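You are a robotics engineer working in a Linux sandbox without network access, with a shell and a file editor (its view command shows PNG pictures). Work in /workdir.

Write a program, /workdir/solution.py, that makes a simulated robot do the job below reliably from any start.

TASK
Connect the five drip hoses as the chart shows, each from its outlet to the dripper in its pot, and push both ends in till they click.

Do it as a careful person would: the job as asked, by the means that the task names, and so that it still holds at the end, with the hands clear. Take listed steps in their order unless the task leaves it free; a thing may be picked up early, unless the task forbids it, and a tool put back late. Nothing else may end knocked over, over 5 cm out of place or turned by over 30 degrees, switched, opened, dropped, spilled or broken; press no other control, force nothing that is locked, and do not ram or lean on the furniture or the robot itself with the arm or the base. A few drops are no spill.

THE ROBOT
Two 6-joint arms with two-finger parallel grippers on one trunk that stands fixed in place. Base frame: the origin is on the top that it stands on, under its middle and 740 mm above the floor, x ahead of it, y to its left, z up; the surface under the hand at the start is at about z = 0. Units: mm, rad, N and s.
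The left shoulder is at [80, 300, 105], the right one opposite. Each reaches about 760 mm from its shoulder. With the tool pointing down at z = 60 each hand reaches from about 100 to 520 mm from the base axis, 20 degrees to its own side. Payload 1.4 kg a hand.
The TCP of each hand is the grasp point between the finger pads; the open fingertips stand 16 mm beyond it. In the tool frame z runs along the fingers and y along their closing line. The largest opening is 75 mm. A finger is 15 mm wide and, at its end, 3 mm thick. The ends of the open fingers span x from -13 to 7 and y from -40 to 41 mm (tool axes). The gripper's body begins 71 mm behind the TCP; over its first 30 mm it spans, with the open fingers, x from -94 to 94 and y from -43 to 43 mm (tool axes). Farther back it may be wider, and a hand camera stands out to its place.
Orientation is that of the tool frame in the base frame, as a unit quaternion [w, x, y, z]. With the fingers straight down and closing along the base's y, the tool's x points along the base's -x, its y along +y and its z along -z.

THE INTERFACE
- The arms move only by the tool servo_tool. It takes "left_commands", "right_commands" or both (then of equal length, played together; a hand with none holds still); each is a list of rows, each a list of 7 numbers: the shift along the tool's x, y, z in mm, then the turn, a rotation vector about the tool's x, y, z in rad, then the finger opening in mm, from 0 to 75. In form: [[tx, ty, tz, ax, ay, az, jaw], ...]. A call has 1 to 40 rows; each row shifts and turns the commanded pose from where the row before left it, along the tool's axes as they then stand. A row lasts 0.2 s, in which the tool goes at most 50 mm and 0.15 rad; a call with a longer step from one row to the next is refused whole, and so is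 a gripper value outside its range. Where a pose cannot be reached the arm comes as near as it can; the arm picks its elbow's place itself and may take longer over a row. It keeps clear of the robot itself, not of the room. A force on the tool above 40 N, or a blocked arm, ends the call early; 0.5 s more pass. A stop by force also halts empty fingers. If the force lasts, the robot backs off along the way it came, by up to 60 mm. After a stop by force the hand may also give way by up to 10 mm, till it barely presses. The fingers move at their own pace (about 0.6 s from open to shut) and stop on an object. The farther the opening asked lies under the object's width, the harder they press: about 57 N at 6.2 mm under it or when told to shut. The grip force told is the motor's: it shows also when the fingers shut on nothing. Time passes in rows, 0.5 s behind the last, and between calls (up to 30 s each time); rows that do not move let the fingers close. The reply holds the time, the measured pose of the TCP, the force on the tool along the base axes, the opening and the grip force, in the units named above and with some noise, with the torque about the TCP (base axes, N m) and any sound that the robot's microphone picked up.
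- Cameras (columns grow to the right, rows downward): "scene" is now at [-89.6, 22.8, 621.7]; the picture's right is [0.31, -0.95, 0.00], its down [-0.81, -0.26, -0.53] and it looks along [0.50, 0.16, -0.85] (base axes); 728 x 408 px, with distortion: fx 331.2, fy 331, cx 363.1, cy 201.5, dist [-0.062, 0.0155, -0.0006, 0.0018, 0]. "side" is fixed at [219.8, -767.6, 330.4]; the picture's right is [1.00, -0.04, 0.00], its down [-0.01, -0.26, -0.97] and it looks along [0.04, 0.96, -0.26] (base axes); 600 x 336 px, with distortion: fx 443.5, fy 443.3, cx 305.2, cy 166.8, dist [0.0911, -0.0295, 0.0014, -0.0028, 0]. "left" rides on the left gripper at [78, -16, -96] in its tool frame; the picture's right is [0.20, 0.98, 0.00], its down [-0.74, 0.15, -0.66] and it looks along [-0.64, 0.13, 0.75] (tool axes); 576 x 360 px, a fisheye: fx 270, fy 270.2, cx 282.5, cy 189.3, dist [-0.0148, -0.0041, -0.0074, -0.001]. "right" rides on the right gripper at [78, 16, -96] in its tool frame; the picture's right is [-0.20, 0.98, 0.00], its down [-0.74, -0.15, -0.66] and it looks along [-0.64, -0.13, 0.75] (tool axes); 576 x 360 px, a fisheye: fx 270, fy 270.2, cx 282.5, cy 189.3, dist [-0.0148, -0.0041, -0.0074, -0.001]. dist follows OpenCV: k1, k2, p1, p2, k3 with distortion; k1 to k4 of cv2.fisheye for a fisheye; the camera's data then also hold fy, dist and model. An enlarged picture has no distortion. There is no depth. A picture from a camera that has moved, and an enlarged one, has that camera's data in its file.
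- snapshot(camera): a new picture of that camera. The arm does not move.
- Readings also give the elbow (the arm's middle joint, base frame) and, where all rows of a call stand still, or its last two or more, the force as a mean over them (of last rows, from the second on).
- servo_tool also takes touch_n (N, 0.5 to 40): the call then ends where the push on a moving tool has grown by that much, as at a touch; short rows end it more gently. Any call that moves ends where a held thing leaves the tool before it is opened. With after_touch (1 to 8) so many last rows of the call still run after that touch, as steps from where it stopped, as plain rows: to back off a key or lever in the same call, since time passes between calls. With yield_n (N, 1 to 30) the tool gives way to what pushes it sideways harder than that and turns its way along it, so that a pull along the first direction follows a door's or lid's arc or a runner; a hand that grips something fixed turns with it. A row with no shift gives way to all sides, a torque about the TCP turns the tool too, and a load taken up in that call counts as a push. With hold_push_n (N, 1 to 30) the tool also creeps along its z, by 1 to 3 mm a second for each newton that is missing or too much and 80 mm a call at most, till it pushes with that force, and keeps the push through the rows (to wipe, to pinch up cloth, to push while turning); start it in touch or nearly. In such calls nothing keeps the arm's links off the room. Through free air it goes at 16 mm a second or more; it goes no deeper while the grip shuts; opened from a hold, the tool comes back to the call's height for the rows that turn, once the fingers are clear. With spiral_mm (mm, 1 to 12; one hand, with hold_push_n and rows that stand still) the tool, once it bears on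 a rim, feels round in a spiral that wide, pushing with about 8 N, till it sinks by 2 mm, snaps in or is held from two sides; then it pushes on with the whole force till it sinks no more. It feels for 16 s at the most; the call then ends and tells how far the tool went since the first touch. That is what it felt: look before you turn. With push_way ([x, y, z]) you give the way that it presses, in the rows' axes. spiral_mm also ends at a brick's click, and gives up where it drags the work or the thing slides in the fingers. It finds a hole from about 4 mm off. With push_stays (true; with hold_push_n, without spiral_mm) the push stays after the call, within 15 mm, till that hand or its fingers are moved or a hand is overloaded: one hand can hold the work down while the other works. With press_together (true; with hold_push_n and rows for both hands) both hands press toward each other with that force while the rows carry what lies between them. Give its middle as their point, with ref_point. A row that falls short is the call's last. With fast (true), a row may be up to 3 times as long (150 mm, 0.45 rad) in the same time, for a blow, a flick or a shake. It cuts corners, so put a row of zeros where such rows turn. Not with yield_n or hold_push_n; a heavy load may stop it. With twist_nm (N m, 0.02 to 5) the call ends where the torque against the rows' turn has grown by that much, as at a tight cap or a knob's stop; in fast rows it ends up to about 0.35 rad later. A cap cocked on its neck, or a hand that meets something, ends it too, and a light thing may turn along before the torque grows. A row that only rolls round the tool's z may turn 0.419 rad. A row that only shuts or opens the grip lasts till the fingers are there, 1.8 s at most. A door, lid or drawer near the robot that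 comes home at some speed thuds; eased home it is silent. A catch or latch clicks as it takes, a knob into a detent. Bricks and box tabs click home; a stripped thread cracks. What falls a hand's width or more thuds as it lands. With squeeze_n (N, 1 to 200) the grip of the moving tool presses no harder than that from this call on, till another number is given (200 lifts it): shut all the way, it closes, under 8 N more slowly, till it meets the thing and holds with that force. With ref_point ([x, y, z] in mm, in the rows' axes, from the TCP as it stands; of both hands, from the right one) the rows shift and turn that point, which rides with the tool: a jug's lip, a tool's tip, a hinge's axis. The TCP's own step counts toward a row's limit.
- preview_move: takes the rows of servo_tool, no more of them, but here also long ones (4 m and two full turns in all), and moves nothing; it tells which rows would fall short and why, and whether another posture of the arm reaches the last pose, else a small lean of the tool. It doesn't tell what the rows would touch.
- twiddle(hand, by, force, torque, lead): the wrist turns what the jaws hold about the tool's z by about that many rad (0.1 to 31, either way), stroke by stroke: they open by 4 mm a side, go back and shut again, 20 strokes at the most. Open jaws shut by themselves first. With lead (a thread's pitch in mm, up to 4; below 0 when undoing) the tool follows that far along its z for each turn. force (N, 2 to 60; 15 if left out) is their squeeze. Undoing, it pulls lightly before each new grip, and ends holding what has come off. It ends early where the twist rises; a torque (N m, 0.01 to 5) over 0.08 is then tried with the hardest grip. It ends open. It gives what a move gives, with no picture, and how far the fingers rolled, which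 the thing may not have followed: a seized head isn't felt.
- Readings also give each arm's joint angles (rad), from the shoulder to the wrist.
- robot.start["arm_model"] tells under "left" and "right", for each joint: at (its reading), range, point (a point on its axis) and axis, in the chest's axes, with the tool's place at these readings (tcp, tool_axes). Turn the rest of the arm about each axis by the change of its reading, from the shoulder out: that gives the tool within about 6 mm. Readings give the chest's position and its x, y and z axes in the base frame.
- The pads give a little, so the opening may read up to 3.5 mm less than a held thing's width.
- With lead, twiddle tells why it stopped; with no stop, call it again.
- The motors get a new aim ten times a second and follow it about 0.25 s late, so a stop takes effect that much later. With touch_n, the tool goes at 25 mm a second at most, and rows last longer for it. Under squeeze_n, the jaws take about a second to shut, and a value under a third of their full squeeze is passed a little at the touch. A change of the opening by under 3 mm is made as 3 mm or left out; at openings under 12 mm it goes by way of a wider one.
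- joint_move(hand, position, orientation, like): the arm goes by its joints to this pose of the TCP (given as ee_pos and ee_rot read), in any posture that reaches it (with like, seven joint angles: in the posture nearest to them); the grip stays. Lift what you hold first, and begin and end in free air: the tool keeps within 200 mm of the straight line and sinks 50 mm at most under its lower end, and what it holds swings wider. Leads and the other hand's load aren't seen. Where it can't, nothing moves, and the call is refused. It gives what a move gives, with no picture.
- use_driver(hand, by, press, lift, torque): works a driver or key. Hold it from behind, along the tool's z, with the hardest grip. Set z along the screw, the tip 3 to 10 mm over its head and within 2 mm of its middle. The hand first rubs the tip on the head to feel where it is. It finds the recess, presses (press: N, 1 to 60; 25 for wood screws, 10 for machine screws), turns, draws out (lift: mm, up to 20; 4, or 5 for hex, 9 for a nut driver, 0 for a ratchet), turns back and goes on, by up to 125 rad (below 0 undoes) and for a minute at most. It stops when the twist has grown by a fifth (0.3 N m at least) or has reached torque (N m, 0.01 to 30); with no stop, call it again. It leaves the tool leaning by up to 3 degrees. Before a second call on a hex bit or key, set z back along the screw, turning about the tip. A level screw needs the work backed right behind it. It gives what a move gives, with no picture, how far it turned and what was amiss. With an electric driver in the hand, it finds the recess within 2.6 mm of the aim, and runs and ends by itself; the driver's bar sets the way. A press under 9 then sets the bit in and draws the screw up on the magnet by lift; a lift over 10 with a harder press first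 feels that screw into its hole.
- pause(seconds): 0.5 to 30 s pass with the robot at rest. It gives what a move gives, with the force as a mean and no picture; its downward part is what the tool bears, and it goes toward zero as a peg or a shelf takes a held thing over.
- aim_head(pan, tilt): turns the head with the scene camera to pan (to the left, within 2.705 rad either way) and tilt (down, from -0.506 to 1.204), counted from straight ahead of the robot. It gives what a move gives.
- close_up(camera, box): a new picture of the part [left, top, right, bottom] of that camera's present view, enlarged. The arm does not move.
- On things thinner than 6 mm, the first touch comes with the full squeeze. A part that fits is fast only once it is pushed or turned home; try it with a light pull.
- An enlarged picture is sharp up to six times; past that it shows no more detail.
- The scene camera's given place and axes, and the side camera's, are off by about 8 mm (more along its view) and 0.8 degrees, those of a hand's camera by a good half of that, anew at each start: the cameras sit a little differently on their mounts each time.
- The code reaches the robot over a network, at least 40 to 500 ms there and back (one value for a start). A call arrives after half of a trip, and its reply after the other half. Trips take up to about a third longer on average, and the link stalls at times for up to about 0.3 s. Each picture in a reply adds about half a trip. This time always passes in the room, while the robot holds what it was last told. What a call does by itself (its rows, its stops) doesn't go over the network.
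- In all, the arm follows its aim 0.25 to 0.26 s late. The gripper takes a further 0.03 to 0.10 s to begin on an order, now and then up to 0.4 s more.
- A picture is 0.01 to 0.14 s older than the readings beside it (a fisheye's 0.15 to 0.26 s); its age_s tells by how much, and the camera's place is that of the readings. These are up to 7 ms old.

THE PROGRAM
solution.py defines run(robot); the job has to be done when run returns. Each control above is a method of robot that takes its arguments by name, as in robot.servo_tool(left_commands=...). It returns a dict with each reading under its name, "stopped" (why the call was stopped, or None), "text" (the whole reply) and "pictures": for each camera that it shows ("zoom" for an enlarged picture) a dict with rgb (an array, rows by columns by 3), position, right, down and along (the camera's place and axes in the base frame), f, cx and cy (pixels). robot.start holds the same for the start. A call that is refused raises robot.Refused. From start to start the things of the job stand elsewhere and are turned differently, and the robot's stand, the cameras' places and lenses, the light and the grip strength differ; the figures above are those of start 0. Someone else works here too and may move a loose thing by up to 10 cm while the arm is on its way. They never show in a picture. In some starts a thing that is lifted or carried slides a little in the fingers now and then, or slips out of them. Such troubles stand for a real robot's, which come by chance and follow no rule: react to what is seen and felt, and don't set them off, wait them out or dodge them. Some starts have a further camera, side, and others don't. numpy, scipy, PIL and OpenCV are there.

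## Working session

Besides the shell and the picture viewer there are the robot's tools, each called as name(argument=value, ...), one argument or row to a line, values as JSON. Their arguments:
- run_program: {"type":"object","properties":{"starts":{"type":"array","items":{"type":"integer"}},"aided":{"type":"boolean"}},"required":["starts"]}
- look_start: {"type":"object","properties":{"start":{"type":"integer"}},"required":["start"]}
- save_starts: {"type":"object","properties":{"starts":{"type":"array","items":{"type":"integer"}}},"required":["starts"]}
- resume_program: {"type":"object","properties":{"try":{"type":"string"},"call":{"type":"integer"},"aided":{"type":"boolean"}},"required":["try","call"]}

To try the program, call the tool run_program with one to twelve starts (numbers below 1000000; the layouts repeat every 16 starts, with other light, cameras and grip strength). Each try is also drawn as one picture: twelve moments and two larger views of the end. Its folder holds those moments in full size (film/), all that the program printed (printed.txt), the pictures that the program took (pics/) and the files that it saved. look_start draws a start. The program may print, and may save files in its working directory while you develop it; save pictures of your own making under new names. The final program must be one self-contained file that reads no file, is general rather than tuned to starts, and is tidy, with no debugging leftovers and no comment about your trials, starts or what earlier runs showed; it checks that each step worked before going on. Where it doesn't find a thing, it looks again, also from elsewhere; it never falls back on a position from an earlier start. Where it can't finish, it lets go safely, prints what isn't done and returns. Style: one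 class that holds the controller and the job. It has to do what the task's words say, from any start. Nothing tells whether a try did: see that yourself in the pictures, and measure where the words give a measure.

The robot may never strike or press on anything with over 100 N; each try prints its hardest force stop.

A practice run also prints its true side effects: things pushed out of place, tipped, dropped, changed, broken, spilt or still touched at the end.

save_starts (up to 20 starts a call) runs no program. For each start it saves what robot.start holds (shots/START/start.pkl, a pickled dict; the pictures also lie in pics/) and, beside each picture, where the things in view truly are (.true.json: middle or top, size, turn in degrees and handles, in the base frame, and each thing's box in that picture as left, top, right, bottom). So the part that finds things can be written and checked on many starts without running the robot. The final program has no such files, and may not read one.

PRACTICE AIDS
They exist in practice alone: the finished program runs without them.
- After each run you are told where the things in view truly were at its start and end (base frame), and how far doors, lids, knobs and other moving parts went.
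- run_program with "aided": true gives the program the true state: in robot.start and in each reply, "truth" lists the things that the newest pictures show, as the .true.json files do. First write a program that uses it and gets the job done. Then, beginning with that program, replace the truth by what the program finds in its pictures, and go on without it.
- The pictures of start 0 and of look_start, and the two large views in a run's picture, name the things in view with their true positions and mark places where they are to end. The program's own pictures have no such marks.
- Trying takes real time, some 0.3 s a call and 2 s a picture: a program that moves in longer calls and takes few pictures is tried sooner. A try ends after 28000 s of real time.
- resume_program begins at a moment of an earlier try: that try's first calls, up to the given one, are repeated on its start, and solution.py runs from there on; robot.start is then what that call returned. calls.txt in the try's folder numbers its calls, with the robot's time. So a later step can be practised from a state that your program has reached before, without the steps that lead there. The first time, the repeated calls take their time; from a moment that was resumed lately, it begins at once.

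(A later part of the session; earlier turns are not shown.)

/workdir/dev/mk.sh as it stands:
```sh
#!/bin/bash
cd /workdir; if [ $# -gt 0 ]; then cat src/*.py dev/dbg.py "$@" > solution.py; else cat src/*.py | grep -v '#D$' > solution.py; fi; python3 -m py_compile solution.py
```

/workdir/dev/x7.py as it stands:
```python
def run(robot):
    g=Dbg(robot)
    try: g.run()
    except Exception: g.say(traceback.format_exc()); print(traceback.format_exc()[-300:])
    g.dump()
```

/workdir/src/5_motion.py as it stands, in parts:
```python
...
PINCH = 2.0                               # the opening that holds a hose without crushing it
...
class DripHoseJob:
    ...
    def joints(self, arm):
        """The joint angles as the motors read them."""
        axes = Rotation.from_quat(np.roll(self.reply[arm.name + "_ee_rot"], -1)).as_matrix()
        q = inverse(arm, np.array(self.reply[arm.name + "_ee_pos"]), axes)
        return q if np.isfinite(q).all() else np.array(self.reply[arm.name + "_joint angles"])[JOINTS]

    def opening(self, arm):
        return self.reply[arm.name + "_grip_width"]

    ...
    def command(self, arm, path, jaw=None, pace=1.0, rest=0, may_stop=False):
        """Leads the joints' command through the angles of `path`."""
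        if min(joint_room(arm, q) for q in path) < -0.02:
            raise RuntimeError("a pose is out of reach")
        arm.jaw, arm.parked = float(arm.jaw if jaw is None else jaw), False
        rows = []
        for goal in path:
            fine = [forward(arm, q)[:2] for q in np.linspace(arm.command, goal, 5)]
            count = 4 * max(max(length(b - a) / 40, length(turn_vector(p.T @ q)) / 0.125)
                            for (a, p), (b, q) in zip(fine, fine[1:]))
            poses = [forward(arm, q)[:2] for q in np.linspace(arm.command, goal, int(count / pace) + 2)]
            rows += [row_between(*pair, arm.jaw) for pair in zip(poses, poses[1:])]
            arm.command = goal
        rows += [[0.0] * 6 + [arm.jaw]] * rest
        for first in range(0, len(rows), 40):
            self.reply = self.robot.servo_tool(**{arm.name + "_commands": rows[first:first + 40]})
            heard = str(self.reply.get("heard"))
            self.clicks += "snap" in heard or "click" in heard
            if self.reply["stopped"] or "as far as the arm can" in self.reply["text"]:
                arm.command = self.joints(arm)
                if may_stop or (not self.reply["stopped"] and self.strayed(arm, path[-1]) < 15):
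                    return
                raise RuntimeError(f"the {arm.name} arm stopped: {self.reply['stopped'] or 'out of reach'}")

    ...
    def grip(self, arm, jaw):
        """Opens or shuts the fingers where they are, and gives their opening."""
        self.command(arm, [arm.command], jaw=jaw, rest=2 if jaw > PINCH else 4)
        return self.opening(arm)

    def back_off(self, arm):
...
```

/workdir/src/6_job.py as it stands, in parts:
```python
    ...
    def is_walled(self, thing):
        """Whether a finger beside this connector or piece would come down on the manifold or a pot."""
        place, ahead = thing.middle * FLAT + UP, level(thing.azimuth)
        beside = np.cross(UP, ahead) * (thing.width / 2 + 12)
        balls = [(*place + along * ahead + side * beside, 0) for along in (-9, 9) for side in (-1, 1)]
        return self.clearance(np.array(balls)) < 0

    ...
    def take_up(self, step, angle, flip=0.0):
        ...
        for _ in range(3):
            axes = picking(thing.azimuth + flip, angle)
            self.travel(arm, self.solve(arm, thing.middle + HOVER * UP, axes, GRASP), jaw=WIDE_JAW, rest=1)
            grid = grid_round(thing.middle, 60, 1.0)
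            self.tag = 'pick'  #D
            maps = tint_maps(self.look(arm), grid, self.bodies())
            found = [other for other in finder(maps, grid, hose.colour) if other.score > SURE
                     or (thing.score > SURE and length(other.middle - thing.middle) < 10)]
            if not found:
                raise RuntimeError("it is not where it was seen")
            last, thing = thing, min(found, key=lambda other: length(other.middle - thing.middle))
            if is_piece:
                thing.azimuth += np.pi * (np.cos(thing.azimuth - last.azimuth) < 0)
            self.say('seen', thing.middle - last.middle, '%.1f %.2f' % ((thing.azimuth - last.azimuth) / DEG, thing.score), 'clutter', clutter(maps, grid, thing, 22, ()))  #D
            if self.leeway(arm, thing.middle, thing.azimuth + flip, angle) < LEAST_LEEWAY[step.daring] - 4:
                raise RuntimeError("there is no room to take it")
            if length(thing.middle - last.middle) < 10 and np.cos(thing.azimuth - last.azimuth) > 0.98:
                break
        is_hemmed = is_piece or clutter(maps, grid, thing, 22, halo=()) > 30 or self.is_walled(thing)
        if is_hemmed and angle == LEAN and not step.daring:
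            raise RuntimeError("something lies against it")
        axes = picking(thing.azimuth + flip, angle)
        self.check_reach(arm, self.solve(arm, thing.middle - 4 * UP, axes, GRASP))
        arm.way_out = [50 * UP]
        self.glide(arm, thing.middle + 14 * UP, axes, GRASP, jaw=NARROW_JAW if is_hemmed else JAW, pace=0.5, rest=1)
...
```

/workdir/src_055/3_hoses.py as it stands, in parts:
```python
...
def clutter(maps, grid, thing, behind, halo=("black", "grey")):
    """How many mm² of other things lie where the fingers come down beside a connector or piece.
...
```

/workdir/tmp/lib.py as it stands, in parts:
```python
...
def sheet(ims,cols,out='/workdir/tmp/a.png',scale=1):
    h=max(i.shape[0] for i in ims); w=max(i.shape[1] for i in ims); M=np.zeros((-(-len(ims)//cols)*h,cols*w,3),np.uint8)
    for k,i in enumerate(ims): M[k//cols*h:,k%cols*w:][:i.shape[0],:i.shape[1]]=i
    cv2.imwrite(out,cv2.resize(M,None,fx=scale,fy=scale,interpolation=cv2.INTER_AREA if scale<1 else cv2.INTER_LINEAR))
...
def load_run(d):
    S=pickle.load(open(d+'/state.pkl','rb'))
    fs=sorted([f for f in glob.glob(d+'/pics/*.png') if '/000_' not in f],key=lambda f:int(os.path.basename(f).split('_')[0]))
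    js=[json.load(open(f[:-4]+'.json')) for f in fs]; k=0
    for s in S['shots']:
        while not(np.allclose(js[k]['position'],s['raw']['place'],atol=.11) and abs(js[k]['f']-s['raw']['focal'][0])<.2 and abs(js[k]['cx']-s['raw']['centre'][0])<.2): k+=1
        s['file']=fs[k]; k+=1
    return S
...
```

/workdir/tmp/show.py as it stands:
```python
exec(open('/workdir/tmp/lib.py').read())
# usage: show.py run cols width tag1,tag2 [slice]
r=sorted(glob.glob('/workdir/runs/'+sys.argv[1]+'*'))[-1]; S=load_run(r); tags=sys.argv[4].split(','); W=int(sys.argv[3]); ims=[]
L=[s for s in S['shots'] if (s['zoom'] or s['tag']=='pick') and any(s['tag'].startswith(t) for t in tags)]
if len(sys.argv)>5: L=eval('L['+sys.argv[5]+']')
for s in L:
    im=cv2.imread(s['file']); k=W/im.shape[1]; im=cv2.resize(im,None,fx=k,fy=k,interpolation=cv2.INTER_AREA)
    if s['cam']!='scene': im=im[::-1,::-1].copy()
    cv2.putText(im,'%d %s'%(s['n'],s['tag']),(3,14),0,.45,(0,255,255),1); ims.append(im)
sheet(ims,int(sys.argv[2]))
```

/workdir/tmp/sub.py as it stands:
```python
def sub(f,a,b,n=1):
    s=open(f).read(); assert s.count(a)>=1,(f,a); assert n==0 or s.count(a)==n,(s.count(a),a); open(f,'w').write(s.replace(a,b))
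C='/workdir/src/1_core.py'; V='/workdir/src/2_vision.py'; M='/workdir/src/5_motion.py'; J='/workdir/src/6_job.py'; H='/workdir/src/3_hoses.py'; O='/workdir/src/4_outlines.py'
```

run_program(
  starts=[274,273,272,290,267,269],
  aided=true,
)

```text
start 274: the program ran to its end; ended at 1257 s after 733 calls; force stops 0; side effects: none; picture: runs/056_start274/film.png
truly, at the start (base frame, mm): green drip hose middle [273.0, -61.0, 3.0]; green hose connector middle [276.0, 165.0, 6.0], turned -173.0 degrees; green hose connector middle [289.0, -287.0, 6.0], turned -174.0 degrees; black drip hose middle [292.0, 36.0, 3.0]; black hose connector middle [256.0, 257.0, 6.0], turned -177.0 degrees; black hose connector middle [328.0, -186.0, 6.0], turned -172.0 degrees; white drip hose middle [229.0, -59.0, 3.0]; white hose connector middle [200.0, 164.0, 6.0], turned -174.0 degrees; white hose connector middle [248.0, -283.0, 6.0], turned -172.0 degrees; brown drip hose middle [232.0, 95.0, 4.0]; brown hose connector middle [252.0, 320.0, 6.0], turned 174.0 degrees; brown hose connector middle [201.0, -128.0, 6.0], turned 177.0 degrees; grey drip hose middle [120.0, 84.0, 3.0]; grey hose connector middle [183.0, 301.0, 6.0], turned 163.0 degrees; grey hose connector middle [57.0, -134.0, 6.0], turned 163.0 degrees; red orchid pot middle [388.0, 339.0, 74.0], turned -90.0 degrees
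truly, at the end (base frame, mm): green drip hose middle [414.0, 68.0, 110.0]; green hose connector middle [330.0, 168.0, 53.0], turned 6.0 degrees; green hose connector middle [391.0, 74.0, 107.0], turned 169.0 degrees; black drip hose middle [348.0, 198.0, 78.0]; black hose connector middle [367.0, 339.0, 107.0], turned -144.0 degrees; black hose connector middle [329.0, 118.0, 53.0], turned 144.0 degrees; white drip hose middle [418.0, -46.0, 148.0]; white hose connector middle [327.0, 68.0, 53.0], turned -10.0 degrees; white hose connector middle [396.0, -177.0, 107.0], turned -170.0 degrees; brown drip hose middle [422.0, 85.0, 155.0]; brown hose connector middle [407.0, 208.0, 107.0], turned -10.0 degrees; brown hose connector middle [325.0, 18.0, 53.0], turned -170.0 degrees; grey drip hose middle [412.0, -72.0, 145.0]; grey hose connector middle [323.0, -32.0, 53.0], turned -55.0 degrees; grey hose connector middle [383.0, -57.0, 107.0], turned -80.0 degrees; red orchid pot middle [387.0, 340.0, 74.0], turned -90.0 degrees
The green hose: the left arm stopped: stopped in row 2 (left hand): the held thing left the tool; the commanded pose is now the measured one.

start 273: the program ran to its end; ended at 920 s after 646 calls; force stops 0; side effects: none; picture: runs/056_start273/film.png
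truly, at the start (base frame, mm): green drip hose middle [296.0, -71.0, 3.0]; green hose connector middle [284.0, 155.0, 6.0], turned -178.0 degrees; green hose connector middle [307.0, -297.0, 6.0], turned -178.0 degrees; black drip hose middle [379.0, -10.0, 6.0]; black hose connector middle [405.0, 208.0, 6.0], turned 175.0 degrees; black hose connector middle [369.0, -221.0, 7.0], turned -39.0 degrees; white drip hose middle [263.0, 47.0, 3.0]; white hose connector middle [232.0, 271.0, 6.0], turned -173.0 degrees; white hose connector middle [283.0, -179.0, 6.0], turned 178.0 degrees; brown drip hose middle [343.0, -79.0, 3.0]; brown hose connector middle [323.0, 146.0, 6.0], turned -178.0 degrees; brown hose connector middle [363.0, -305.0, 6.0], turned 176.0 degrees; grey drip hose middle [199.0, -7.0, 3.0]; grey hose connector middle [140.0, 211.0, 6.0], turned -165.0 degrees; grey hose connector middle [258.0, -226.0, 6.0], turned -165.0 degrees; red orchid pot middle [489.0, 232.0, 74.0], turned -72.0 degrees
truly, at the end (base frame, mm): green drip hose middle [533.0, 50.0, 147.0]; green hose connector middle [438.0, 77.0, 53.0], turned -11.0 degrees; green hose connector middle [494.0, -27.0, 107.0], turned -171.0 degrees; black drip hose middle [454.0, 78.0, 102.0]; black hose connector middle [469.0, 226.0, 107.0], turned -101.0 degrees; black hose connector middle [437.0, 27.0, 53.0], turned 165.0 degrees; white drip hose middle [524.0, -154.0, 126.0]; white hose connector middle [436.0, -23.0, 53.0], turned -11.0 degrees; white hose connector middle [487.0, -279.0, 107.0], turned -171.0 degrees; brown drip hose middle [525.0, 44.0, 95.0]; brown hose connector middle [435.0, -73.0, 53.0], turned -10.0 degrees; brown hose connector middle [504.0,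 99.0, 107.0], turned 169.0 degrees; grey drip hose middle [515.0, -184.0, 139.0]; grey hose connector middle [496.0, -150.0, 107.0], turned 55.0 degrees; grey hose connector middle [433.0, -123.0, 53.0], turned 144.0 degrees
The black hose: its pin is not to be seen in the fingers.

start 272: the program ran to its end; ended at 1008 s after 647 calls; force stops 0; side effects: none; picture: runs/056_start272/film.png
truly, at the start (base frame, mm): green drip hose middle [222.0, 130.0, 3.0]; green hose connector middle [216.0, 356.0, 6.0], turned -179.0 degrees; green hose connector middle [226.0, -96.0, 6.0], turned -172.0 degrees; black drip hose middle [290.0, 157.0, 3.0]; black hose connector middle [266.0, 382.0, 6.0], turned -175.0 degrees; black hose connector middle [313.0, -69.0, 6.0], turned -175.0 degrees; white drip hose middle [122.0, 111.0, 3.0]; white hose connector middle [154.0, 335.0, 6.0], turned 171.0 degrees; white hose connector middle [90.0, -114.0, 6.0], turned 172.0 degrees; brown drip hose middle [288.0, 37.0, 3.0]; brown hose connector middle [268.0, 263.0, 6.0], turned -175.0 degrees; brown hose connector middle [308.0, -188.0, 6.0], turned -175.0 degrees; grey drip hose middle [196.0, 32.0, 3.0]; grey hose connector middle [122.0, 246.0, 6.0], turned -89.0 degrees; grey hose connector middle [262.0, -184.0, 6.0], turned -164.0 degrees; red orchid pot middle [406.0, 342.0, 74.0], turned -89.0 degrees
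truly, at the end (base frame, mm): green drip hose middle [491.0, 147.0, 139.0]; green hose connector middle [381.0, 180.0, 54.0], turned -9.0 degrees; green hose connector middle [456.0, 86.0, 107.0], turned 170.0 degrees; black drip hose middle [410.0, 285.0, 103.0]; black hose connector middle [379.0, 130.0, 53.0], turned -9.0 degrees; black hose connector middle [387.0, 342.0, 107.0], turned 170.0 degrees; white drip hose middle [445.0, -51.0, 146.0]; white hose connector middle [377.0, 80.0, 53.0], turned -11.0 degrees; white hose connector middle [394.0, -174.0, 108.0], turned -169.0 degrees; brown drip hose middle [479.0, 129.0, 120.0]; brown hose connector middle [446.0, 200.0, 107.0], turned -10.0 degrees; brown hose connector middle [375.0, 30.0, 53.0], turned -169.0 degrees; grey drip hose middle [466.0, -89.0, 113.0]; grey hose connector middle [446.0, -51.0, 107.0], turned 11.0 degrees; grey hose connector middle [372.0, -20.0, 53.0], turned -172.0 degrees; red orchid pot middle [406.0, 343.0, 74.0], turned -90.0 degrees
The brown hose: something lies against it.
The grey hose: the left arm stopped: stopped in row 2 (left hand): the held thing left the tool; the commanded pose is now the measured one.

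start 290: the program ran to its end; ended at 1133 s after 684 calls; force stops 0; side effects: none; picture: runs/056_start290/film.png
truly, at the start (base frame, mm): green drip hose middle [273.0, -61.0, 3.0]; green hose connector middle [276.0, 165.0, 6.0], turned -173.0 degrees; green hose connector middle [289.0, -287.0, 6.0], turned -174.0 degrees; black drip hose middle [292.0, 36.0, 3.0]; black hose connector middle [256.0, 257.0, 6.0], turned -177.0 degrees; black hose connector middle [328.0, -186.0, 6.0], turned -172.0 degrees; white drip hose middle [229.0, -59.0, 3.0]; white hose connector middle [200.0, 164.0, 6.0], turned -174.0 degrees; white hose connector middle [248.0, -283.0, 6.0], turned -172.0 degrees; brown drip hose middle [232.0, 95.0, 4.0]; brown hose connector middle [252.0, 320.0, 6.0], turned 174.0 degrees; brown hose connector middle [201.0, -128.0, 6.0], turned 177.0 degrees; grey drip hose middle [120.0, 84.0, 3.0]; grey hose connector middle [183.0, 301.0, 6.0], turned 163.0 degrees; grey hose connector middle [57.0, -134.0, 6.0], turned 163.0 degrees; red orchid pot middle [387.0, 339.0, 74.0], turned -90.0 degrees
truly, at the end (base frame, mm): green drip hose middle [417.0, 59.0, 113.0]; green hose connector middle [336.0, 154.0, 53.0], turned 4.0 degrees; green hose connector middle [393.0, 73.0, 107.0], turned 169.0 degrees; black drip hose middle [401.0, 243.0, 115.0]; black hose connector middle [332.0, 105.0, 53.0], turned -10.0 degrees; black hose connector middle [369.0, 339.0, 107.0], turned 170.0 degrees; white drip hose middle [415.0, -49.0, 159.0]; white hose connector middle [329.0, 55.0, 53.0], turned -10.0 degrees; white hose connector middle [397.0, -178.0, 107.0], turned -171.0 degrees; brown drip hose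 middle [419.0, 85.0, 159.0]; brown hose connector middle [406.0, 209.0, 107.0], turned -8.0 degrees; brown hose connector middle [325.0, 5.0, 53.0], turned -171.0 degrees; grey drip hose middle [389.0, 9.0, 153.0]; grey hose connector middle [383.0, -57.0, 108.0], turned 11.0 degrees; grey hose connector middle [322.0, -45.0, 53.0], turned 170.0 degrees; red orchid pot middle [389.0, 340.0, 74.0], turned -89.0 degrees
The green hose: the left arm stopped: stopped in row 2 (left hand): the held thing left the tool; the commanded pose is now the measured one.
The black hose: the right arm stopped: stopped in row 2 (right hand): the held thing left the tool; the commanded pose is now the measured one.

start 267: the program ran to its end; ended at 1039 s after 553 calls; force stops 0; side effects: none; picture: runs/056_start267/film.png
truly, at the start (base frame, mm): green drip hose middle [255.0, 148.0, 3.0]; green hose connector middle [283.0, 372.0, 6.0], turned 174.0 degrees; green hose connector middle [223.0, -76.0, 6.0], turned 170.0 degrees; black drip hose middle [361.0, 148.0, 3.0]; black hose connector middle [382.0, 374.0, 6.0], turned 172.0 degrees; black hose connector middle [343.0, -78.0, 6.0], turned 173.0 degrees; white drip hose middle [225.0, -1.0, 5.0]; white hose connector middle [215.0, 215.0, 6.0], turned -173.0 degrees; white hose connector middle [262.0, -216.0, 6.0], turned 179.0 degrees; brown drip hose middle [332.0, -27.0, 3.0]; brown hose connector middle [334.0, 199.0, 6.0], turned 179.0 degrees; brown hose connector middle [330.0, -254.0, 6.0], turned 179.0 degrees; grey drip hose middle [279.0, 25.0, 3.0]; grey hose connector middle [257.0, 250.0, 6.0], turned -98.0 degrees; grey hose connector middle [300.0, -201.0, 6.0], turned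 -174.0 degrees; red orchid pot middle [475.0, 329.0, 74.0], turned -97.0 degrees
truly, at the end (base frame, mm): green drip hose middle [449.0, 75.0, 95.0]; green hose connector middle [418.0, 175.0, 53.0], turned -10.0 degrees; green hose connector middle [493.0, 87.0, 107.0], turned 169.0 degrees; black drip hose middle [474.0, 269.0, 108.0]; black hose connector middle [454.0, 331.0, 107.0], turned -9.0 degrees; black hose connector middle [418.0, 125.0, 53.0], turned -159.0 degrees; white drip hose middle [506.0, -53.0, 137.0]; white hose connector middle [418.0, 75.0, 53.0], turned -10.0 degrees; white hose connector middle [478.0, -180.0, 107.0], turned -170.0 degrees; brown drip hose middle [516.0, 101.0, 146.0]; brown hose connector middle [481.0, 208.0, 108.0], turned -10.0 degrees; brown hose connector middle [418.0, 25.0, 53.0], turned -170.0 degrees; grey drip hose middle [487.0, -90.0, 153.0]; grey hose connector middle [492.0, -36.0, 107.0], turned -31.0 degrees; grey hose connector middle [418.0, -25.0, 53.0], turned -169.0 degrees; red orchid pot middle [474.0, 329.0, 74.0], turned -97.0 degrees

start 269: the program ran to its end; ended at 919 s after 527 calls; force stops 0; side effects: none; picture: runs/056_start269/film.png
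truly, at the start (base frame, mm): green drip hose middle [206.0, -104.0, 3.0]; green hose connector middle [174.0, 120.0, 6.0], turned -168.0 degrees; green hose connector middle [242.0, -327.0, 6.0], turned -169.0 degrees; black drip hose middle [302.0, 18.0, 3.0]; black hose connector middle [306.0, 245.0, 6.0], turned 178.0 degrees; black hose connector middle [299.0, -208.0, 6.0], turned 178.0 degrees; white drip hose middle [155.0, -162.0, 3.0]; white hose connector middle [108.0, 59.0, 6.0], turned -169.0 degrees; white hose connector middle [201.0, -384.0, 6.0], turned -169.0 degrees; brown drip hose middle [242.0, 21.0, 3.0]; brown hose connector middle [243.0, 246.0, 6.0], turned 173.0 degrees; brown hose connector middle [285.0, -198.0, 6.0], turned -163.0 degrees; grey drip hose middle [205.0, -41.0, 4.0]; grey hose connector middle [214.0, 185.0, 6.0], turned -178.0 degrees; grey hose connector middle [203.0, -266.0, 6.0], turned -171.0 degrees; purple orchid pot middle [407.0, -272.0, 74.0], turned -95.0 degrees
truly, at the end (base frame, mm): green drip hose middle [482.0, 40.0, 125.0]; green hose connector middle [368.0, 83.0, 53.0], turned -9.0 degrees; green hose connector middle [445.0, -26.0, 107.0], turned -170.0 degrees; black drip hose middle [456.0, 130.0, 129.0]; black hose connector middle [398.0, 225.0, 107.0], turned 79.0 degrees; black hose connector middle [370.0, 33.0, 53.0], turned -170.0 degrees; white drip hose middle [360.0, -131.0, 87.0]; white hose connector middle [387.0, -271.0, 107.0], turned 11.0 degrees; white hose connector middle [372.0, -17.0, 53.0], turned -172.0 degrees; brown drip hose middle [478.0, -13.0, 145.0]; brown hose connector middle [453.0, 88.0, 108.0], turned -10.0 degrees; brown hose connector middle [374.0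, -67.0, 53.0], turned -170.0 degrees; grey drip hose middle [478.0, -83.0, 130.0]; grey hose connector middle [376.0, -117.0, 53.0], turned -10.0 degrees; grey hose connector middle [454.0, -143.0, 107.0], turned -169.0 degrees; red orchid pot middle [416.0, 234.0, 74.0], turned -63.0 degrees
```

```bash
cd /workdir; tmp/sum.sh 056; grep -h "shut" runs/056*/log.txt | awk '{print $4, $(NF-4)}' | sort -n | awk '$2<8' | tr '\n' ';'
```

```text
## 056_start267
[60] white L o3 [201 217] -10 | w-4.5 T 16: SNAP 28:
[101] white R purple [ 249 -217] 10 | w-3.2 T 16: 28: 30: 30: 32:3 SNAP 33:1
[143] brown R o4 [ 314 -251] 10 | w-2.4 w-2.9 T 16: SNAP 28:
[188] brown L yellow [319 210] -10 | w-4.2 T 16: SNAP 28:
[221] black R MOVE [327 -75] 12 [320 -50] -50 |
[244] black R o2 [318 -55] 20 | w-2.8 T 16: SNAP 28:
[282] black L MOVE [365 366] 12 [200 324] 136 |
[305] black L red [190 322] -10 | w-3.9 T 16: SNAP 28:
[339] grey L MOVE [251 87] 5 [160 -20] 71 |
[361] grey R o5 [ 295 -212] 10 | w-4.1 T 16: SNAP 28:
[400] grey L orange [215 143] -30 | [419] !! row 26 (left hand): the arm was blocked None w-2.8 T 16: SNAP 28:
[434] green L o1 [269 375] -10 | w-3.2 T 16: 28: 30: 30: 32:1 33:4 34:5 35:4 SNAP 35:2
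[481] green R MOVE [209 -68] 12 [215 -35] -132 |
[506] green L blue [214 -39] -10 | w-3.5 T 16: SNAP 28: 
end 552 1031 ring 0.28
## 056_start269
[62] grey L o5 [219 185] -10 | w-4. T 16: SNAP 28:
[98] grey R orange [ 208 -277] 10 | [121] !! row 23 (right hand): the arm was blocked None w-2.3 w-4.8 T 16: 28: 30: 30: 32:5 SNAP 33:1
[144] green L o1 [179 119] -10 | w-4.5 T 16: SNAP 28:
[183] green R blue [ 260 -264] 10 | w-4.3 T 16: SNAP 28:
[220] white R o3 [ 209 -384] 10 | w-4.1 T 16: SNAP 28:
[258] white R purple [117 36] 10 | w-3.6 T 16: 28: 30: 30: SNAP 32:0
[298] black R MOVE [ 304 -170] 5 [ 175 -110] -40 |
[323] black R o2 [ 206 -142] 10 | w-4.6 T 16: 28: 30: 30: SNAP 32:3
[366] black L red [298 239] -10 | w-0. w-5. T 16: SNAP 28:
[413] brown R o4 [ 291 -198] 10 | w-3.4 T 16: 28: 30: 30: SNAP 32:1
[457] brown L yellow [248 231] -10 | w-0.1 w-3.8 T 16: 28: 30: 30: 32:2 33:1 34:4 35:2 35:3 35:5 SNAP 35:7 
end 526 914 ring 0.34
## 056_start272
[62] brown R o4 [ 297 -189] 10 | w-3.4 T 16: SNAP 28:
[103] brown L yellow [260 272] -10 | [105] FAIL The brown hose something lies against it
[112] brown L MOVE [260 272] 12 [170 234] 88 |
[136] brown L yellow [163 244] -10 | w-4.5 T 16: 28: 30: 30: 32:6 SNAP 33:2
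[180] black L o2 [259 382] -10 | w-3.4 T 16: SNAP 28:
[218] black R MOVE [302 -67] 12 [140 -20] -147 |
[242] black L red [140 -23] -10 | w-4.4 T 16: SNAP 28:
[275] green L o1 [209 357] -10 | w-2. w-3.3 T 16: 28: 30: 30: 32:4 33:0 34:2 35:2 SNAP 35:4
[336] green R MOVE [214 -90] 12 [140 -20] -163 |
[364] green L blue [142 -24] -10 | w-4.3 T 16: SNAP 28:
[399] grey L MOVE [146 147] 5 [205 39] 115 | [408] !! row 2 (left hand): the held thing left the tool None [408] FAIL The grey hose the left arm stopped: stopped in row 2 (left hand): the held thing left the tool
[416] grey L MOVE [150 129] 5 [235 39] 124 |
[439] grey R o5 [ 259 -211] 10 | w-3.8 T 16: SNAP 28:
[476] grey R orange [162 139] 10 | w-3.8 T 16: SNAP 28:
[538] white L MOVE [132 169] 5 [220 54] 105 |
[562] white L o3 [171 216] -10 | w-4.6 T 16: SNAP 28:
[601] white R purple [ 82 -110] 10 | w-4.4 T 16: SNAP 28: 
end 646 1006 ring 0.34
## 056_start273
[62] NOTE snag black [ 384.6 -180.7 6. ]
[62] brown L o4 [312 150] -10 | w-2.6 T 16: SNAP 28: [99] NOTE snag black [ 370.3 -171.1 6. ]
[99] brown R MOVE [ 355 -302] 12 [140 -80] -153 | [121] NOTE snag black [ 379.4 -180.3 6. ]
[122] brown L yellow [139 -87] -10 | w-4.3 T 16: SNAP 28: [160] NOTE snag black [ 379.4 -180.3 6. ]
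[160] black R MOVE [ 378 -182] 5 [ 280 -230] 27 |
[208] black R o2 [ 234 -258] 10 | [219] FAIL The black hose its pin is not to be seen in the fingers
[232] black R MOVE [ 236 -254] 12 [ 245 -290] -108 |
[257] black R o2 [ 237 -289] 30 | w-3.2 T 16: SNAP 28:
[295] green L o1 [273 159] -10 | w-4.9 T 16: SNAP 28:
[339] green R MOVE [ 317 -222] 12 [ 335 -185] -64 |
[363] green R blue [ 327 -188] 10 | w-5.2 T 16: SNAP 28:
[403] white L o3 [221 275] -10 | w-4.5 T 16: SNAP 28:
[442] white R purple [ 271 -168] 10 | w-3.2 T 16: SNAP 28:
[478] grey L MOVE [147 148] 5 [265 84] 138 |
[502] grey R o5 [ 238 -220] 10 | w-3.5 T 16: SNAP 28:
[540] grey R orange [211 132] 10 | w-5.4 T 16: SNAP 28:
[575] black L MOVE [386 126] 12 [230 234] 134 |
[602] black L red [234 235] -10 | w-4.5 T 16: SNAP 28: 
end 645 918 ring 0.23
## 056_start274
[60] NOTE snag black [308.3 -60.8 6. ]
[60] green L MOVE [264 99] 5 [250 -20] 84 | [73] !! row 2 (left hand): the held thing left the tool None [73] FAIL The green hose the left arm stopped: stopped in row 2 (left hand): the held thing left the tool [81] NOTE snag black [308. -60.7 6. ]
[81] green L MOVE [268 166] 12 [155 99] 109 | [105] NOTE snag black [308.3 -61.1 6. ]
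[105] green L o1 [150 104] 10 | w-5. T 16: SNAP 28: [146] NOTE snag black [308. -60.5 6. ]
[146] green R MOVE [ 283 -184] 12 [140 -35] -152 | [168] NOTE snag black [308.7 -79.5 6. ]
[169] green L blue [143 -36] -10 | w-4.5 T 16: SNAP 28: [209] NOTE snag black [308.7 -79.5 6. ]
[209] black R MOVE [ 313 -134] 5 [ 235 -200] 59 |
[255] brown R o4 [ 195 -126] 10 | w-2.9 T 16: SNAP 28:
[293] brown L yellow [244 322] -10 | w-3.6 T 16: 28: 30: 30: 32:4 SNAP 33:1
[335] black R MOVE [ 246 -251] 12 [ 185 -215] -100 |
[358] black R o2 [ 177 -219] 10 | w-3.9 T 16: 28: 30: 30: 32:4 SNAP 33:1
[406] black L MOVE [268 205] 12 [215 369] 91 |
[430] black L red [204 364] -10 | w-5. T 16: SNAP 28:
[467] white L o3 [193 165] -10 | w-2.9 T 16: 28: 30: 30: 32:4 SNAP 33:1
[511] white R MOVE [ 244 -256] 12 [ 200 -200] -92 |
[535] white R purple [ 191 -200] 10 | w-4.3 T 16: 28: 30: 30: 32:5 SNAP 33:1
[576] grey L MOVE [105 49] 5 [190 144] -117 |
[601] grey L MOVE [160 360] 12 [245 339] 69 |
[624] grey R MOVE [120 -1] 5 [205 84] -135 |
[646] grey L o5 [236 344] -10 | w-3.6 T 16: SNAP 28:
[688] grey R orange [140 27] 10 | w-4.7 T 16: 28: 30: SNAP 30: 
end 732 1252 ring 0.26
## 056_start290
[60] NOTE snag black [309. -70.5 6. ]
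[60] green L MOVE [266 99] 5 [250 -20] 83 | [73] !! row 2 (left hand): the held thing left the tool None [73] FAIL The green hose the left arm stopped: stopped in row 2 (left hand): the held thing left the tool [81] NOTE snag black [308.6 -70.5 6. ]
[81] green L MOVE [270 165] 12 [155 99] 109 | [107] NOTE snag black [308.6 -70.5 6. ]
[107] green L o1 [150 103] 10 | w-4.3 T 16: 28: 30: 30: SNAP 32:3 [150] NOTE snag black [309.7 -64.5 6. ]
[150] green R MOVE [ 284 -187] 12 [140 -35] -153 | [173] NOTE snag black [309.7 -62.5 6. ]
[174] green L blue [142 -39] -10 | w-4.4 T 16: SNAP 28: [210] NOTE snag black [309.7 -64.5 6. ]
[210] black R MOVE [ 313 -120] 5 [ 235 -185] 58 | [236] !! row 2 (right hand): the held thing left the tool None [237] FAIL The black hose the right arm stopped: stopped in row 2 (right hand): the held thing left the tool [245] NOTE resync [-0. 0.1 0. 0.1 -0.1 -0. ] 60.273877582632004 [251] NOTE snag black [ 309.3 -110.6 6. ]
[251] black R MOVE [ 314 -147] 5 [ 235 -215] 55 |
[299] brown R o4 [ 197 -128] 10 | w-4. T 16: SNAP 28:
[336] brown L yellow [246 319] -10 | w-4.3 T 16: SNAP 28:
[376] black L o2 [256 191] -10 | w-3.6 T 16: SNAP 28:
[412] black R MOVE [ 214 -213] 12 [ 140 -110] -154 |
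[436] black L red [ 139 -112] -10 | w-3.7 T 16: 28: SNAP 30:
[475] white L o3 [195 164] -10 | w-3.5 T 16: SNAP 28:
[512] white R purple [ 247 -268] 10 | w-3.9 T 16: SNAP 28:
[549] grey L MOVE [ 64 -100] 5 [190 -50] -145 |
[575] grey L o5 [164 -71] -10 | w-3.3 T 16: 28: SNAP 30:
[617] grey L MOVE [189 272] 12 [110 114] 143 |
[641] grey R orange [110 119] 10 | w-4.1 T 16: 28: SNAP 30: 
end 683 1128 ring 0.34
6.2 3.4;6.8 3.1;6.9 3.3;7.5 3.3;7.7 3.1;8.0 3.2;8.1 3.3;8.4 3.3;8.8 3.3;9.1 3.5;15.8 3.4;
```

```bash
cd /workdir; grep -h -B4 -A1 "left the tool None" runs/056*/log.txt | cut -c1-150; grep -h -B2 "shut [0-9]\.[0-9] \|shut 1[0-9]\.[0-9] " runs/056*/log.txt | cut -c1-120 | grep -v '^--' | head -60; sed -n 68,76p runs/056_start274/calls.txt
```

```text
[341 660] seen [2. 0. 0.] -5.0 0.99 clutter 0.0
[346 667] down off [-1.6  1.8 -3.9] w 15.1 F [-1.3, 0.7, 4.0]
[347 670] shut 15.8 off [-1.9  1.  -4.2] w 3.4 F [-0.6, 0.3, 3.5]
[300 545] seen [2.3 0.  0. ] 0.0 1.00 clutter 0.0
[307 553] down off [-2.1 -1.  -5.9] w 15.1 F [-1.4, -0.2, 4.6]
[308 555] shut 6.2 off [-0.2 -0.8 -5.9] w 3.4 F [-2.0, 0.0, 2.9]
[418 656] seen [0.6 0.2 0. ] 0.0 0.99 clutter 0.0
[424 663] down off [-1.   1.4 -3.5] w 15.2 F [-0.7, 1.9, 6.5]
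[425 665] shut 8.0 off [-3.   0.5 -3.3] w 3.2 F [-1.0, 1.4, 6.5]
[540 866] seen [-0.  0.  0.] 0.0 0.80 clutter 6.0
[547 873] down off [-1.2  2.4 -2.6] w 15.9 F [-2.8, -1.4, 9.5]
[548 875] shut 9.1 off [ 2.3  1.2 -2.8] w 3.5 F [0.7, -1.0, 8.7]
[178 269] seen [ 7.8 -0.8  0. ] -5.0 0.99 clutter 0.0
[186 276] down off [-2.5  0.2 -4.6] w 15.9 F [-3.2, -0.7, 1.2]
[187 278] shut 8.8 off [-1.8 -0.6 -4.5] w 3.3 F [-1.7, -0.2, 0.0]
[480 698] seen [0.6 0.2 0. ] 5.0 0.99 clutter 0.0
[487 704] down off [-0.7  1.4 -2.5] w 15.9 F [-1.6, -0.1, 8.7]
[488 706] shut 8.4 off [ 0.2  1.9 -2.5] w 3.3 F [-1.1, 0.5, 8.3]
[227 401] seen [4.  5.2 0. ] -5.0 1.00 clutter 0.0
[233 408] down off [-2.4 -2.2 -7. ] w 16.1 F [-3.5, -0.6, -0.8]
[234 410] shut 8.1 off [-2.  -1.8 -6.9] w 3.3 F [-0.3, 0.1, 0.0]
[578 1007] seen [-0.  0.  0.] 0.0 0.98 clutter 0.0
[586 1016] down off [-0.8  1.  -2.5] w 16.1 F [-1.4, 3.4, 5.0]
[587 1018] shut 7.7 off [-0.4 -0.  -2.7] w 3.1 F [-0.2, 1.8, 3.7]
[626 1086] seen [-0.5  0.5  0. ] 0.0 1.00 clutter 0.0
[631 1092] down off [-1.4 -2.9 -6.8] w 16.1 F [-0.5, -1.3, 2.2]
[632 1094] shut 6.8 off [-2.  -2.6 -7. ] w 3.1 F [-0.6, -3.1, 1.5]
[269 456] seen [4.6 1.5 0. ] 0.0 0.99 clutter 0.0
[277 464] down off [-2.1 -1.3 -5.7] w 15.8 F [1.4, 0.5, 1.3]
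[278 466] shut 7.5 off [-2.2 -1.4 -5.8] w 3.3 F [0.1, 0.3, 0.3]
[551 925] seen [-1.7 -0.3  0. ] 0.0 1.00 clutter 0.0
[560 935] down off [-1.5  0.5 -0.2] w 15.8 F [-0.2, 5.6, 1.2]
[561 937] shut 6.9 off [-3.4  1.4 -0.3] w 3.3 F [-0.6, 4.9, 2.3]
68 137.2 s servo_tool
69 138.2 s servo_tool
70 139.2 s servo_tool
71 140.2 s servo_tool
72 142.0 s servo_tool
73 143.8 s servo_tool
74 144.8 s servo_tool
75 146.4 s servo_tool
76 147.9 s servo_tool
```

```bash
cd /workdir; grep -h -B4 -A2 "!! servo_tool stopped.*left the tool" runs/056*/log.txt | cut -c1-150; python3 tmp/show.py 056_start274 2 700 pick :2
```

```text
[399 625] grey 0 [(115, 248, 106, 0.96, 54), (252, -185, -73, 0.92, 0)]
[399 625] == grey left MOVE [146.9 147.2   6. ] 5.0 [205.   39.5   6. ] 115
[401 633] seen [0.6 0.2 0. ] 0.0 1.00 clutter 0.0
[407 639] down off [-1.4  2.1 -3.2] w 15.0 F [1.0, -0.4, 7.0]
[408 639] !! servo_tool stopped in row 2 (left hand): the held thing left the tool; the commanded pose is now the measured one None
[408 641] FAIL The grey hose the left arm stopped: stopped in row 2 (left hand): the held thing left the tool; the commanded pose is now the measured 
[414 650] digits [-0.5  0.1  0. ]
--
[60 118] grey 0 [(53, -134, -105, 0.97, 0), (177, 304, 73, 0.9, 0)]
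[60 118] == green left MOVE [264.6  99.3   6. ] 5.0 [250.  -20.5   6. ] 84
[62 131] seen [ 2.  -0.2  0. ] 0.0 1.00 clutter 100.0
[72 142] down off [-1.7  2.1 -5.8] w 15.4 F [-4.0, 2.0, 2.5]
[73 142] !! servo_tool stopped in row 2 (left hand): the held thing left the tool; the commanded pose is now the measured one None
[73 144] FAIL The green hose the left arm stopped: stopped in row 2 (left hand): the held thing left the tool; the commanded pose is now the measured 
[79 155] digits [-0.1 -0.1  0. ]
--
[60 116] grey 0 [(54, -136, -105, 1.02, 0), (179, 303, 74, 0.92, 0)]
[60 116] == green left MOVE [266.6  99.3   6. ] 5.0 [250.  -20.5   6. ] 83
[62 128] seen [ 1.3 -0.1  0. ] 0.0 1.00 clutter 107.0
[72 138] down off [-1.5  1.  -5.2] w 15.5 F [-1.0, 0.8, 3.1]
[73 138] !! servo_tool stopped in row 2 (left hand): the held thing left the tool; the commanded pose is now the measured one None
[73 140] FAIL The green hose the left arm stopped: stopped in row 2 (left hand): the held thing left the tool; the commanded pose is now the measured 
[79 151] digits [-0.  0.  0.]
--
[225 389] lifting 18 off [ 0.9 -5.4 12.1] w 18.5 F [0.1, -0.3, -18.9]
[226 390] lifting 20 off [ 4.4 -9.1 18.4] w 18.5 F [3.0, -3.4, -16.7]
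[229 396] seen [ 5.  -0.8  0. ] 0.0 1.00 clutter 0.0
[235 402] down off [-1.3 -1.2 -4.5] w 15.2 F [-0.8, -0.5, 1.7]
[236 402] !! servo_tool stopped in row 2 (right hand): the held thing left the tool; the commanded pose is now the measured one None
[237 406] set down off [ -8.2 -10.5  -4.3] w 18.5 F [1.6, -2.3, 21.0]
[237 406] FAIL The black hose the right arm stopped: stopped in row 2 (right hand): the held thing left the tool; the commanded pose is now the measur
```

View /workdir/tmp/a.png

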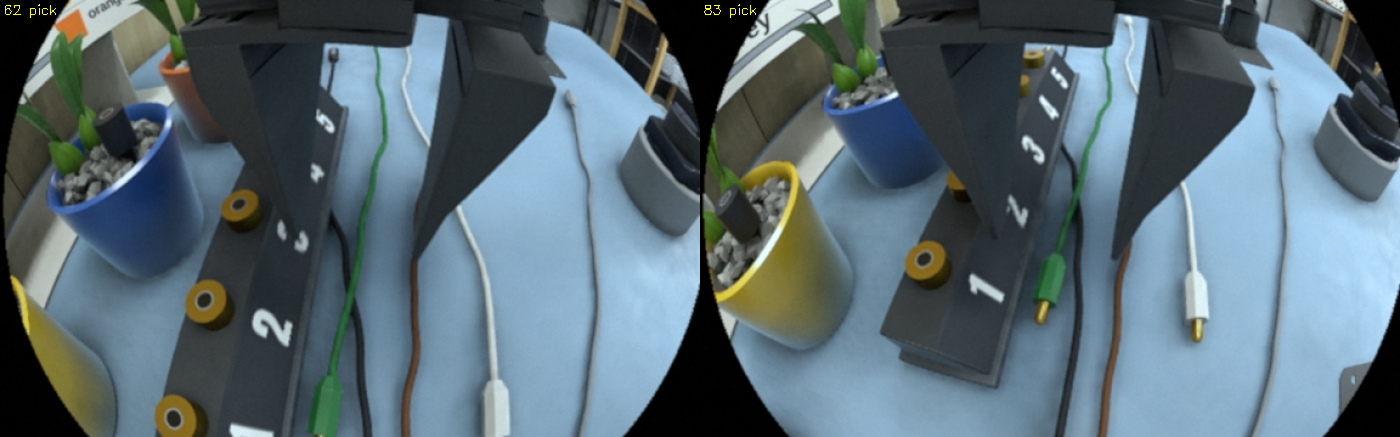

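```bash
cd /workdir; sed -n '/^\[208 .*==/,/^\[219/p' runs/056_start273/log.txt | cut -c1-150; python3 - <<'E'
exec(open('/workdir/tmp/lib.py').read())
S=load_run('/workdir/runs/056_start273')
L=[s for s in S['shots'] if 208<s['n']<270 and s['tag'] in('pick','hand')]
print([(s['n'],s['tag']) for s in L])
sheet([cv2.resize(cv2.imread(s['file'])[::-1,::-1],None,fx=.9,fy=.9) for s in L],3)
E
```

```text
[208 307] == black right PLUG outlet 2 [ 234.7 -258.8    6. ] 10
[210 314] seen [-2.7 -3.3  0. ] 2.4 1.06 clutter 0.0
[216 320] down off [-10.8  -3.2   1.2] w 24.3 F [-3.9, -2.2, 3.3]
[217 322] shut 56.0 off [-11.6  -3.    1.8] w 11.4 F [-1.5, -0.9, 3.0]
[219 323] pin 0 [-2.3 -0.6 -1.2] [ 0.3  0.1 -0.6] 0.19
[(210, 'pick'), (219, 'hand'), (234, 'pick'), (259, 'pick'), (268, 'hand')]
```

View /workdir/tmp/a.png

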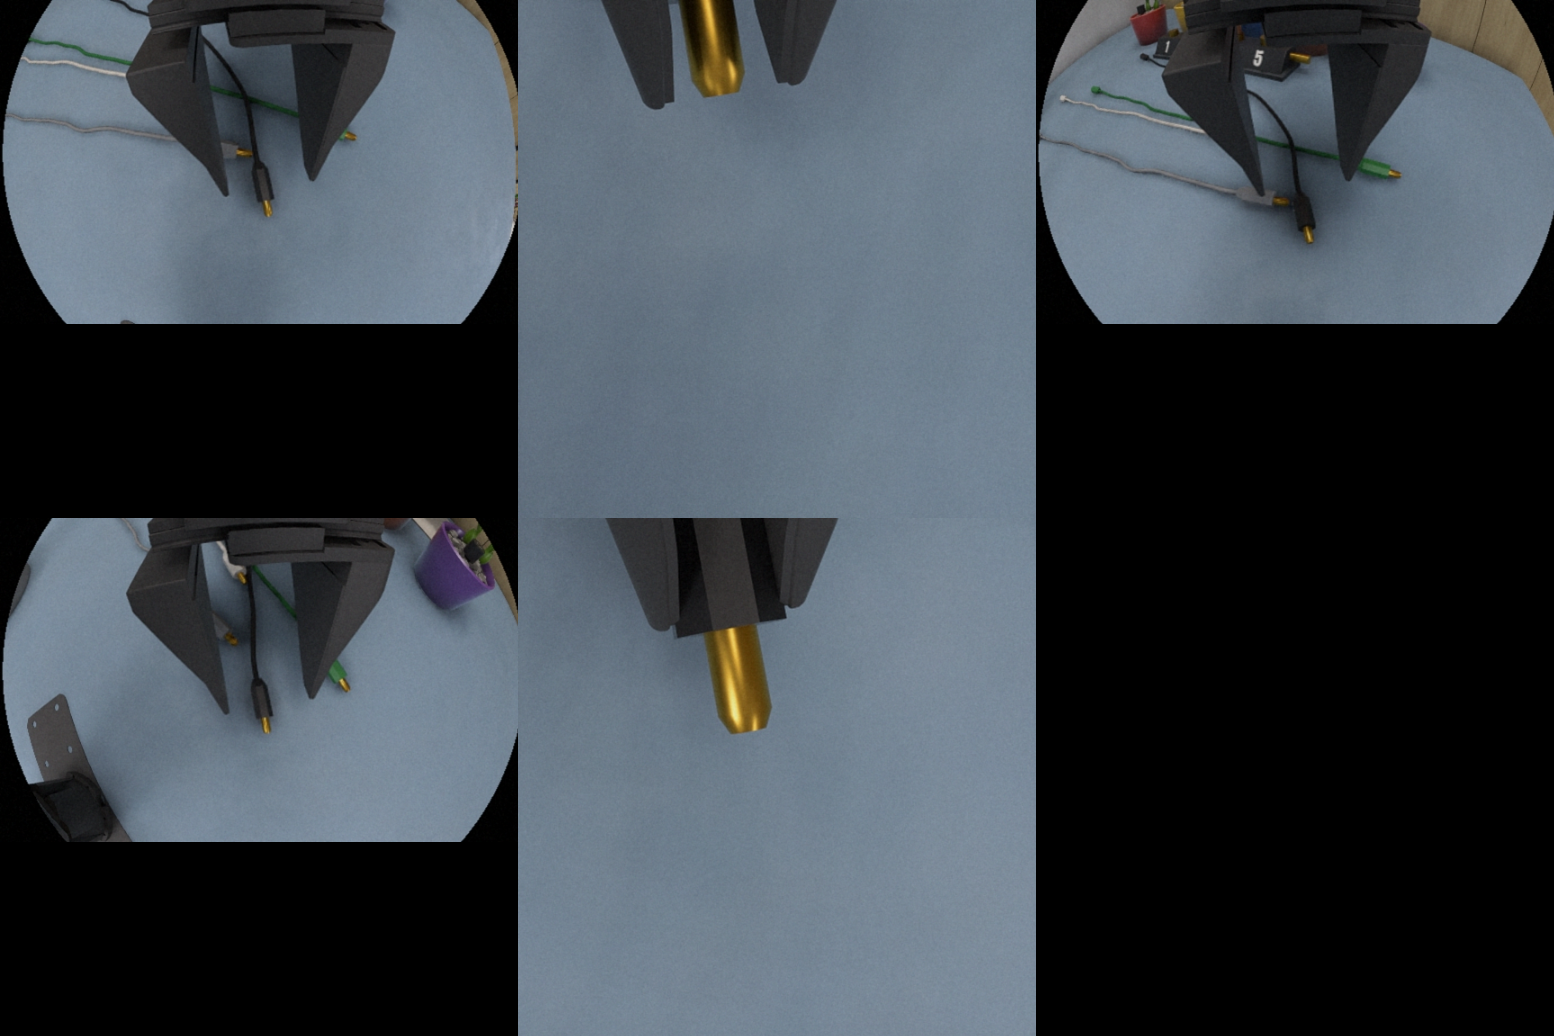

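```bash
cd /workdir; cat > tmp/e1.py <<'E'
exec(open('/workdir/tmp/sub.py').read())
sub(M,'''                arm.command = self.joints(arm)
                if may_stop or''','''                for halted in self.arms if self.reply["stopped"] else [arm]:
                    halted.command = self.joints(halted)
                if may_stop or''')
sub(M,'''        self.command(arm, [arm.command], jaw=jaw, rest=2 if jaw > PINCH else 4)
        return self.opening(arm)
''','''        for _ in range(3):                             # a thing that rolls in the fingers stops the call
            self.command(arm, [arm.command], jaw=jaw, rest=2 if jaw > PINCH else 4, may_stop=True)
            if not self.reply["stopped"]:
                break
        return self.opening(arm)
''')
sub(J,'''            if not found:
                raise RuntimeError("it is not where it was seen")
''','''            if is_piece:
                found = [piece for piece in found if not self.is_walled(piece)
                         and clutter(maps, grid, piece, 9, halo=()) < 25] or found
            if not found:
                raise RuntimeError("it is not where it was seen")
''')
E
python3 tmp/e1.py; dev/mk.sh dev/x7.py
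```

```text
(no output)
```

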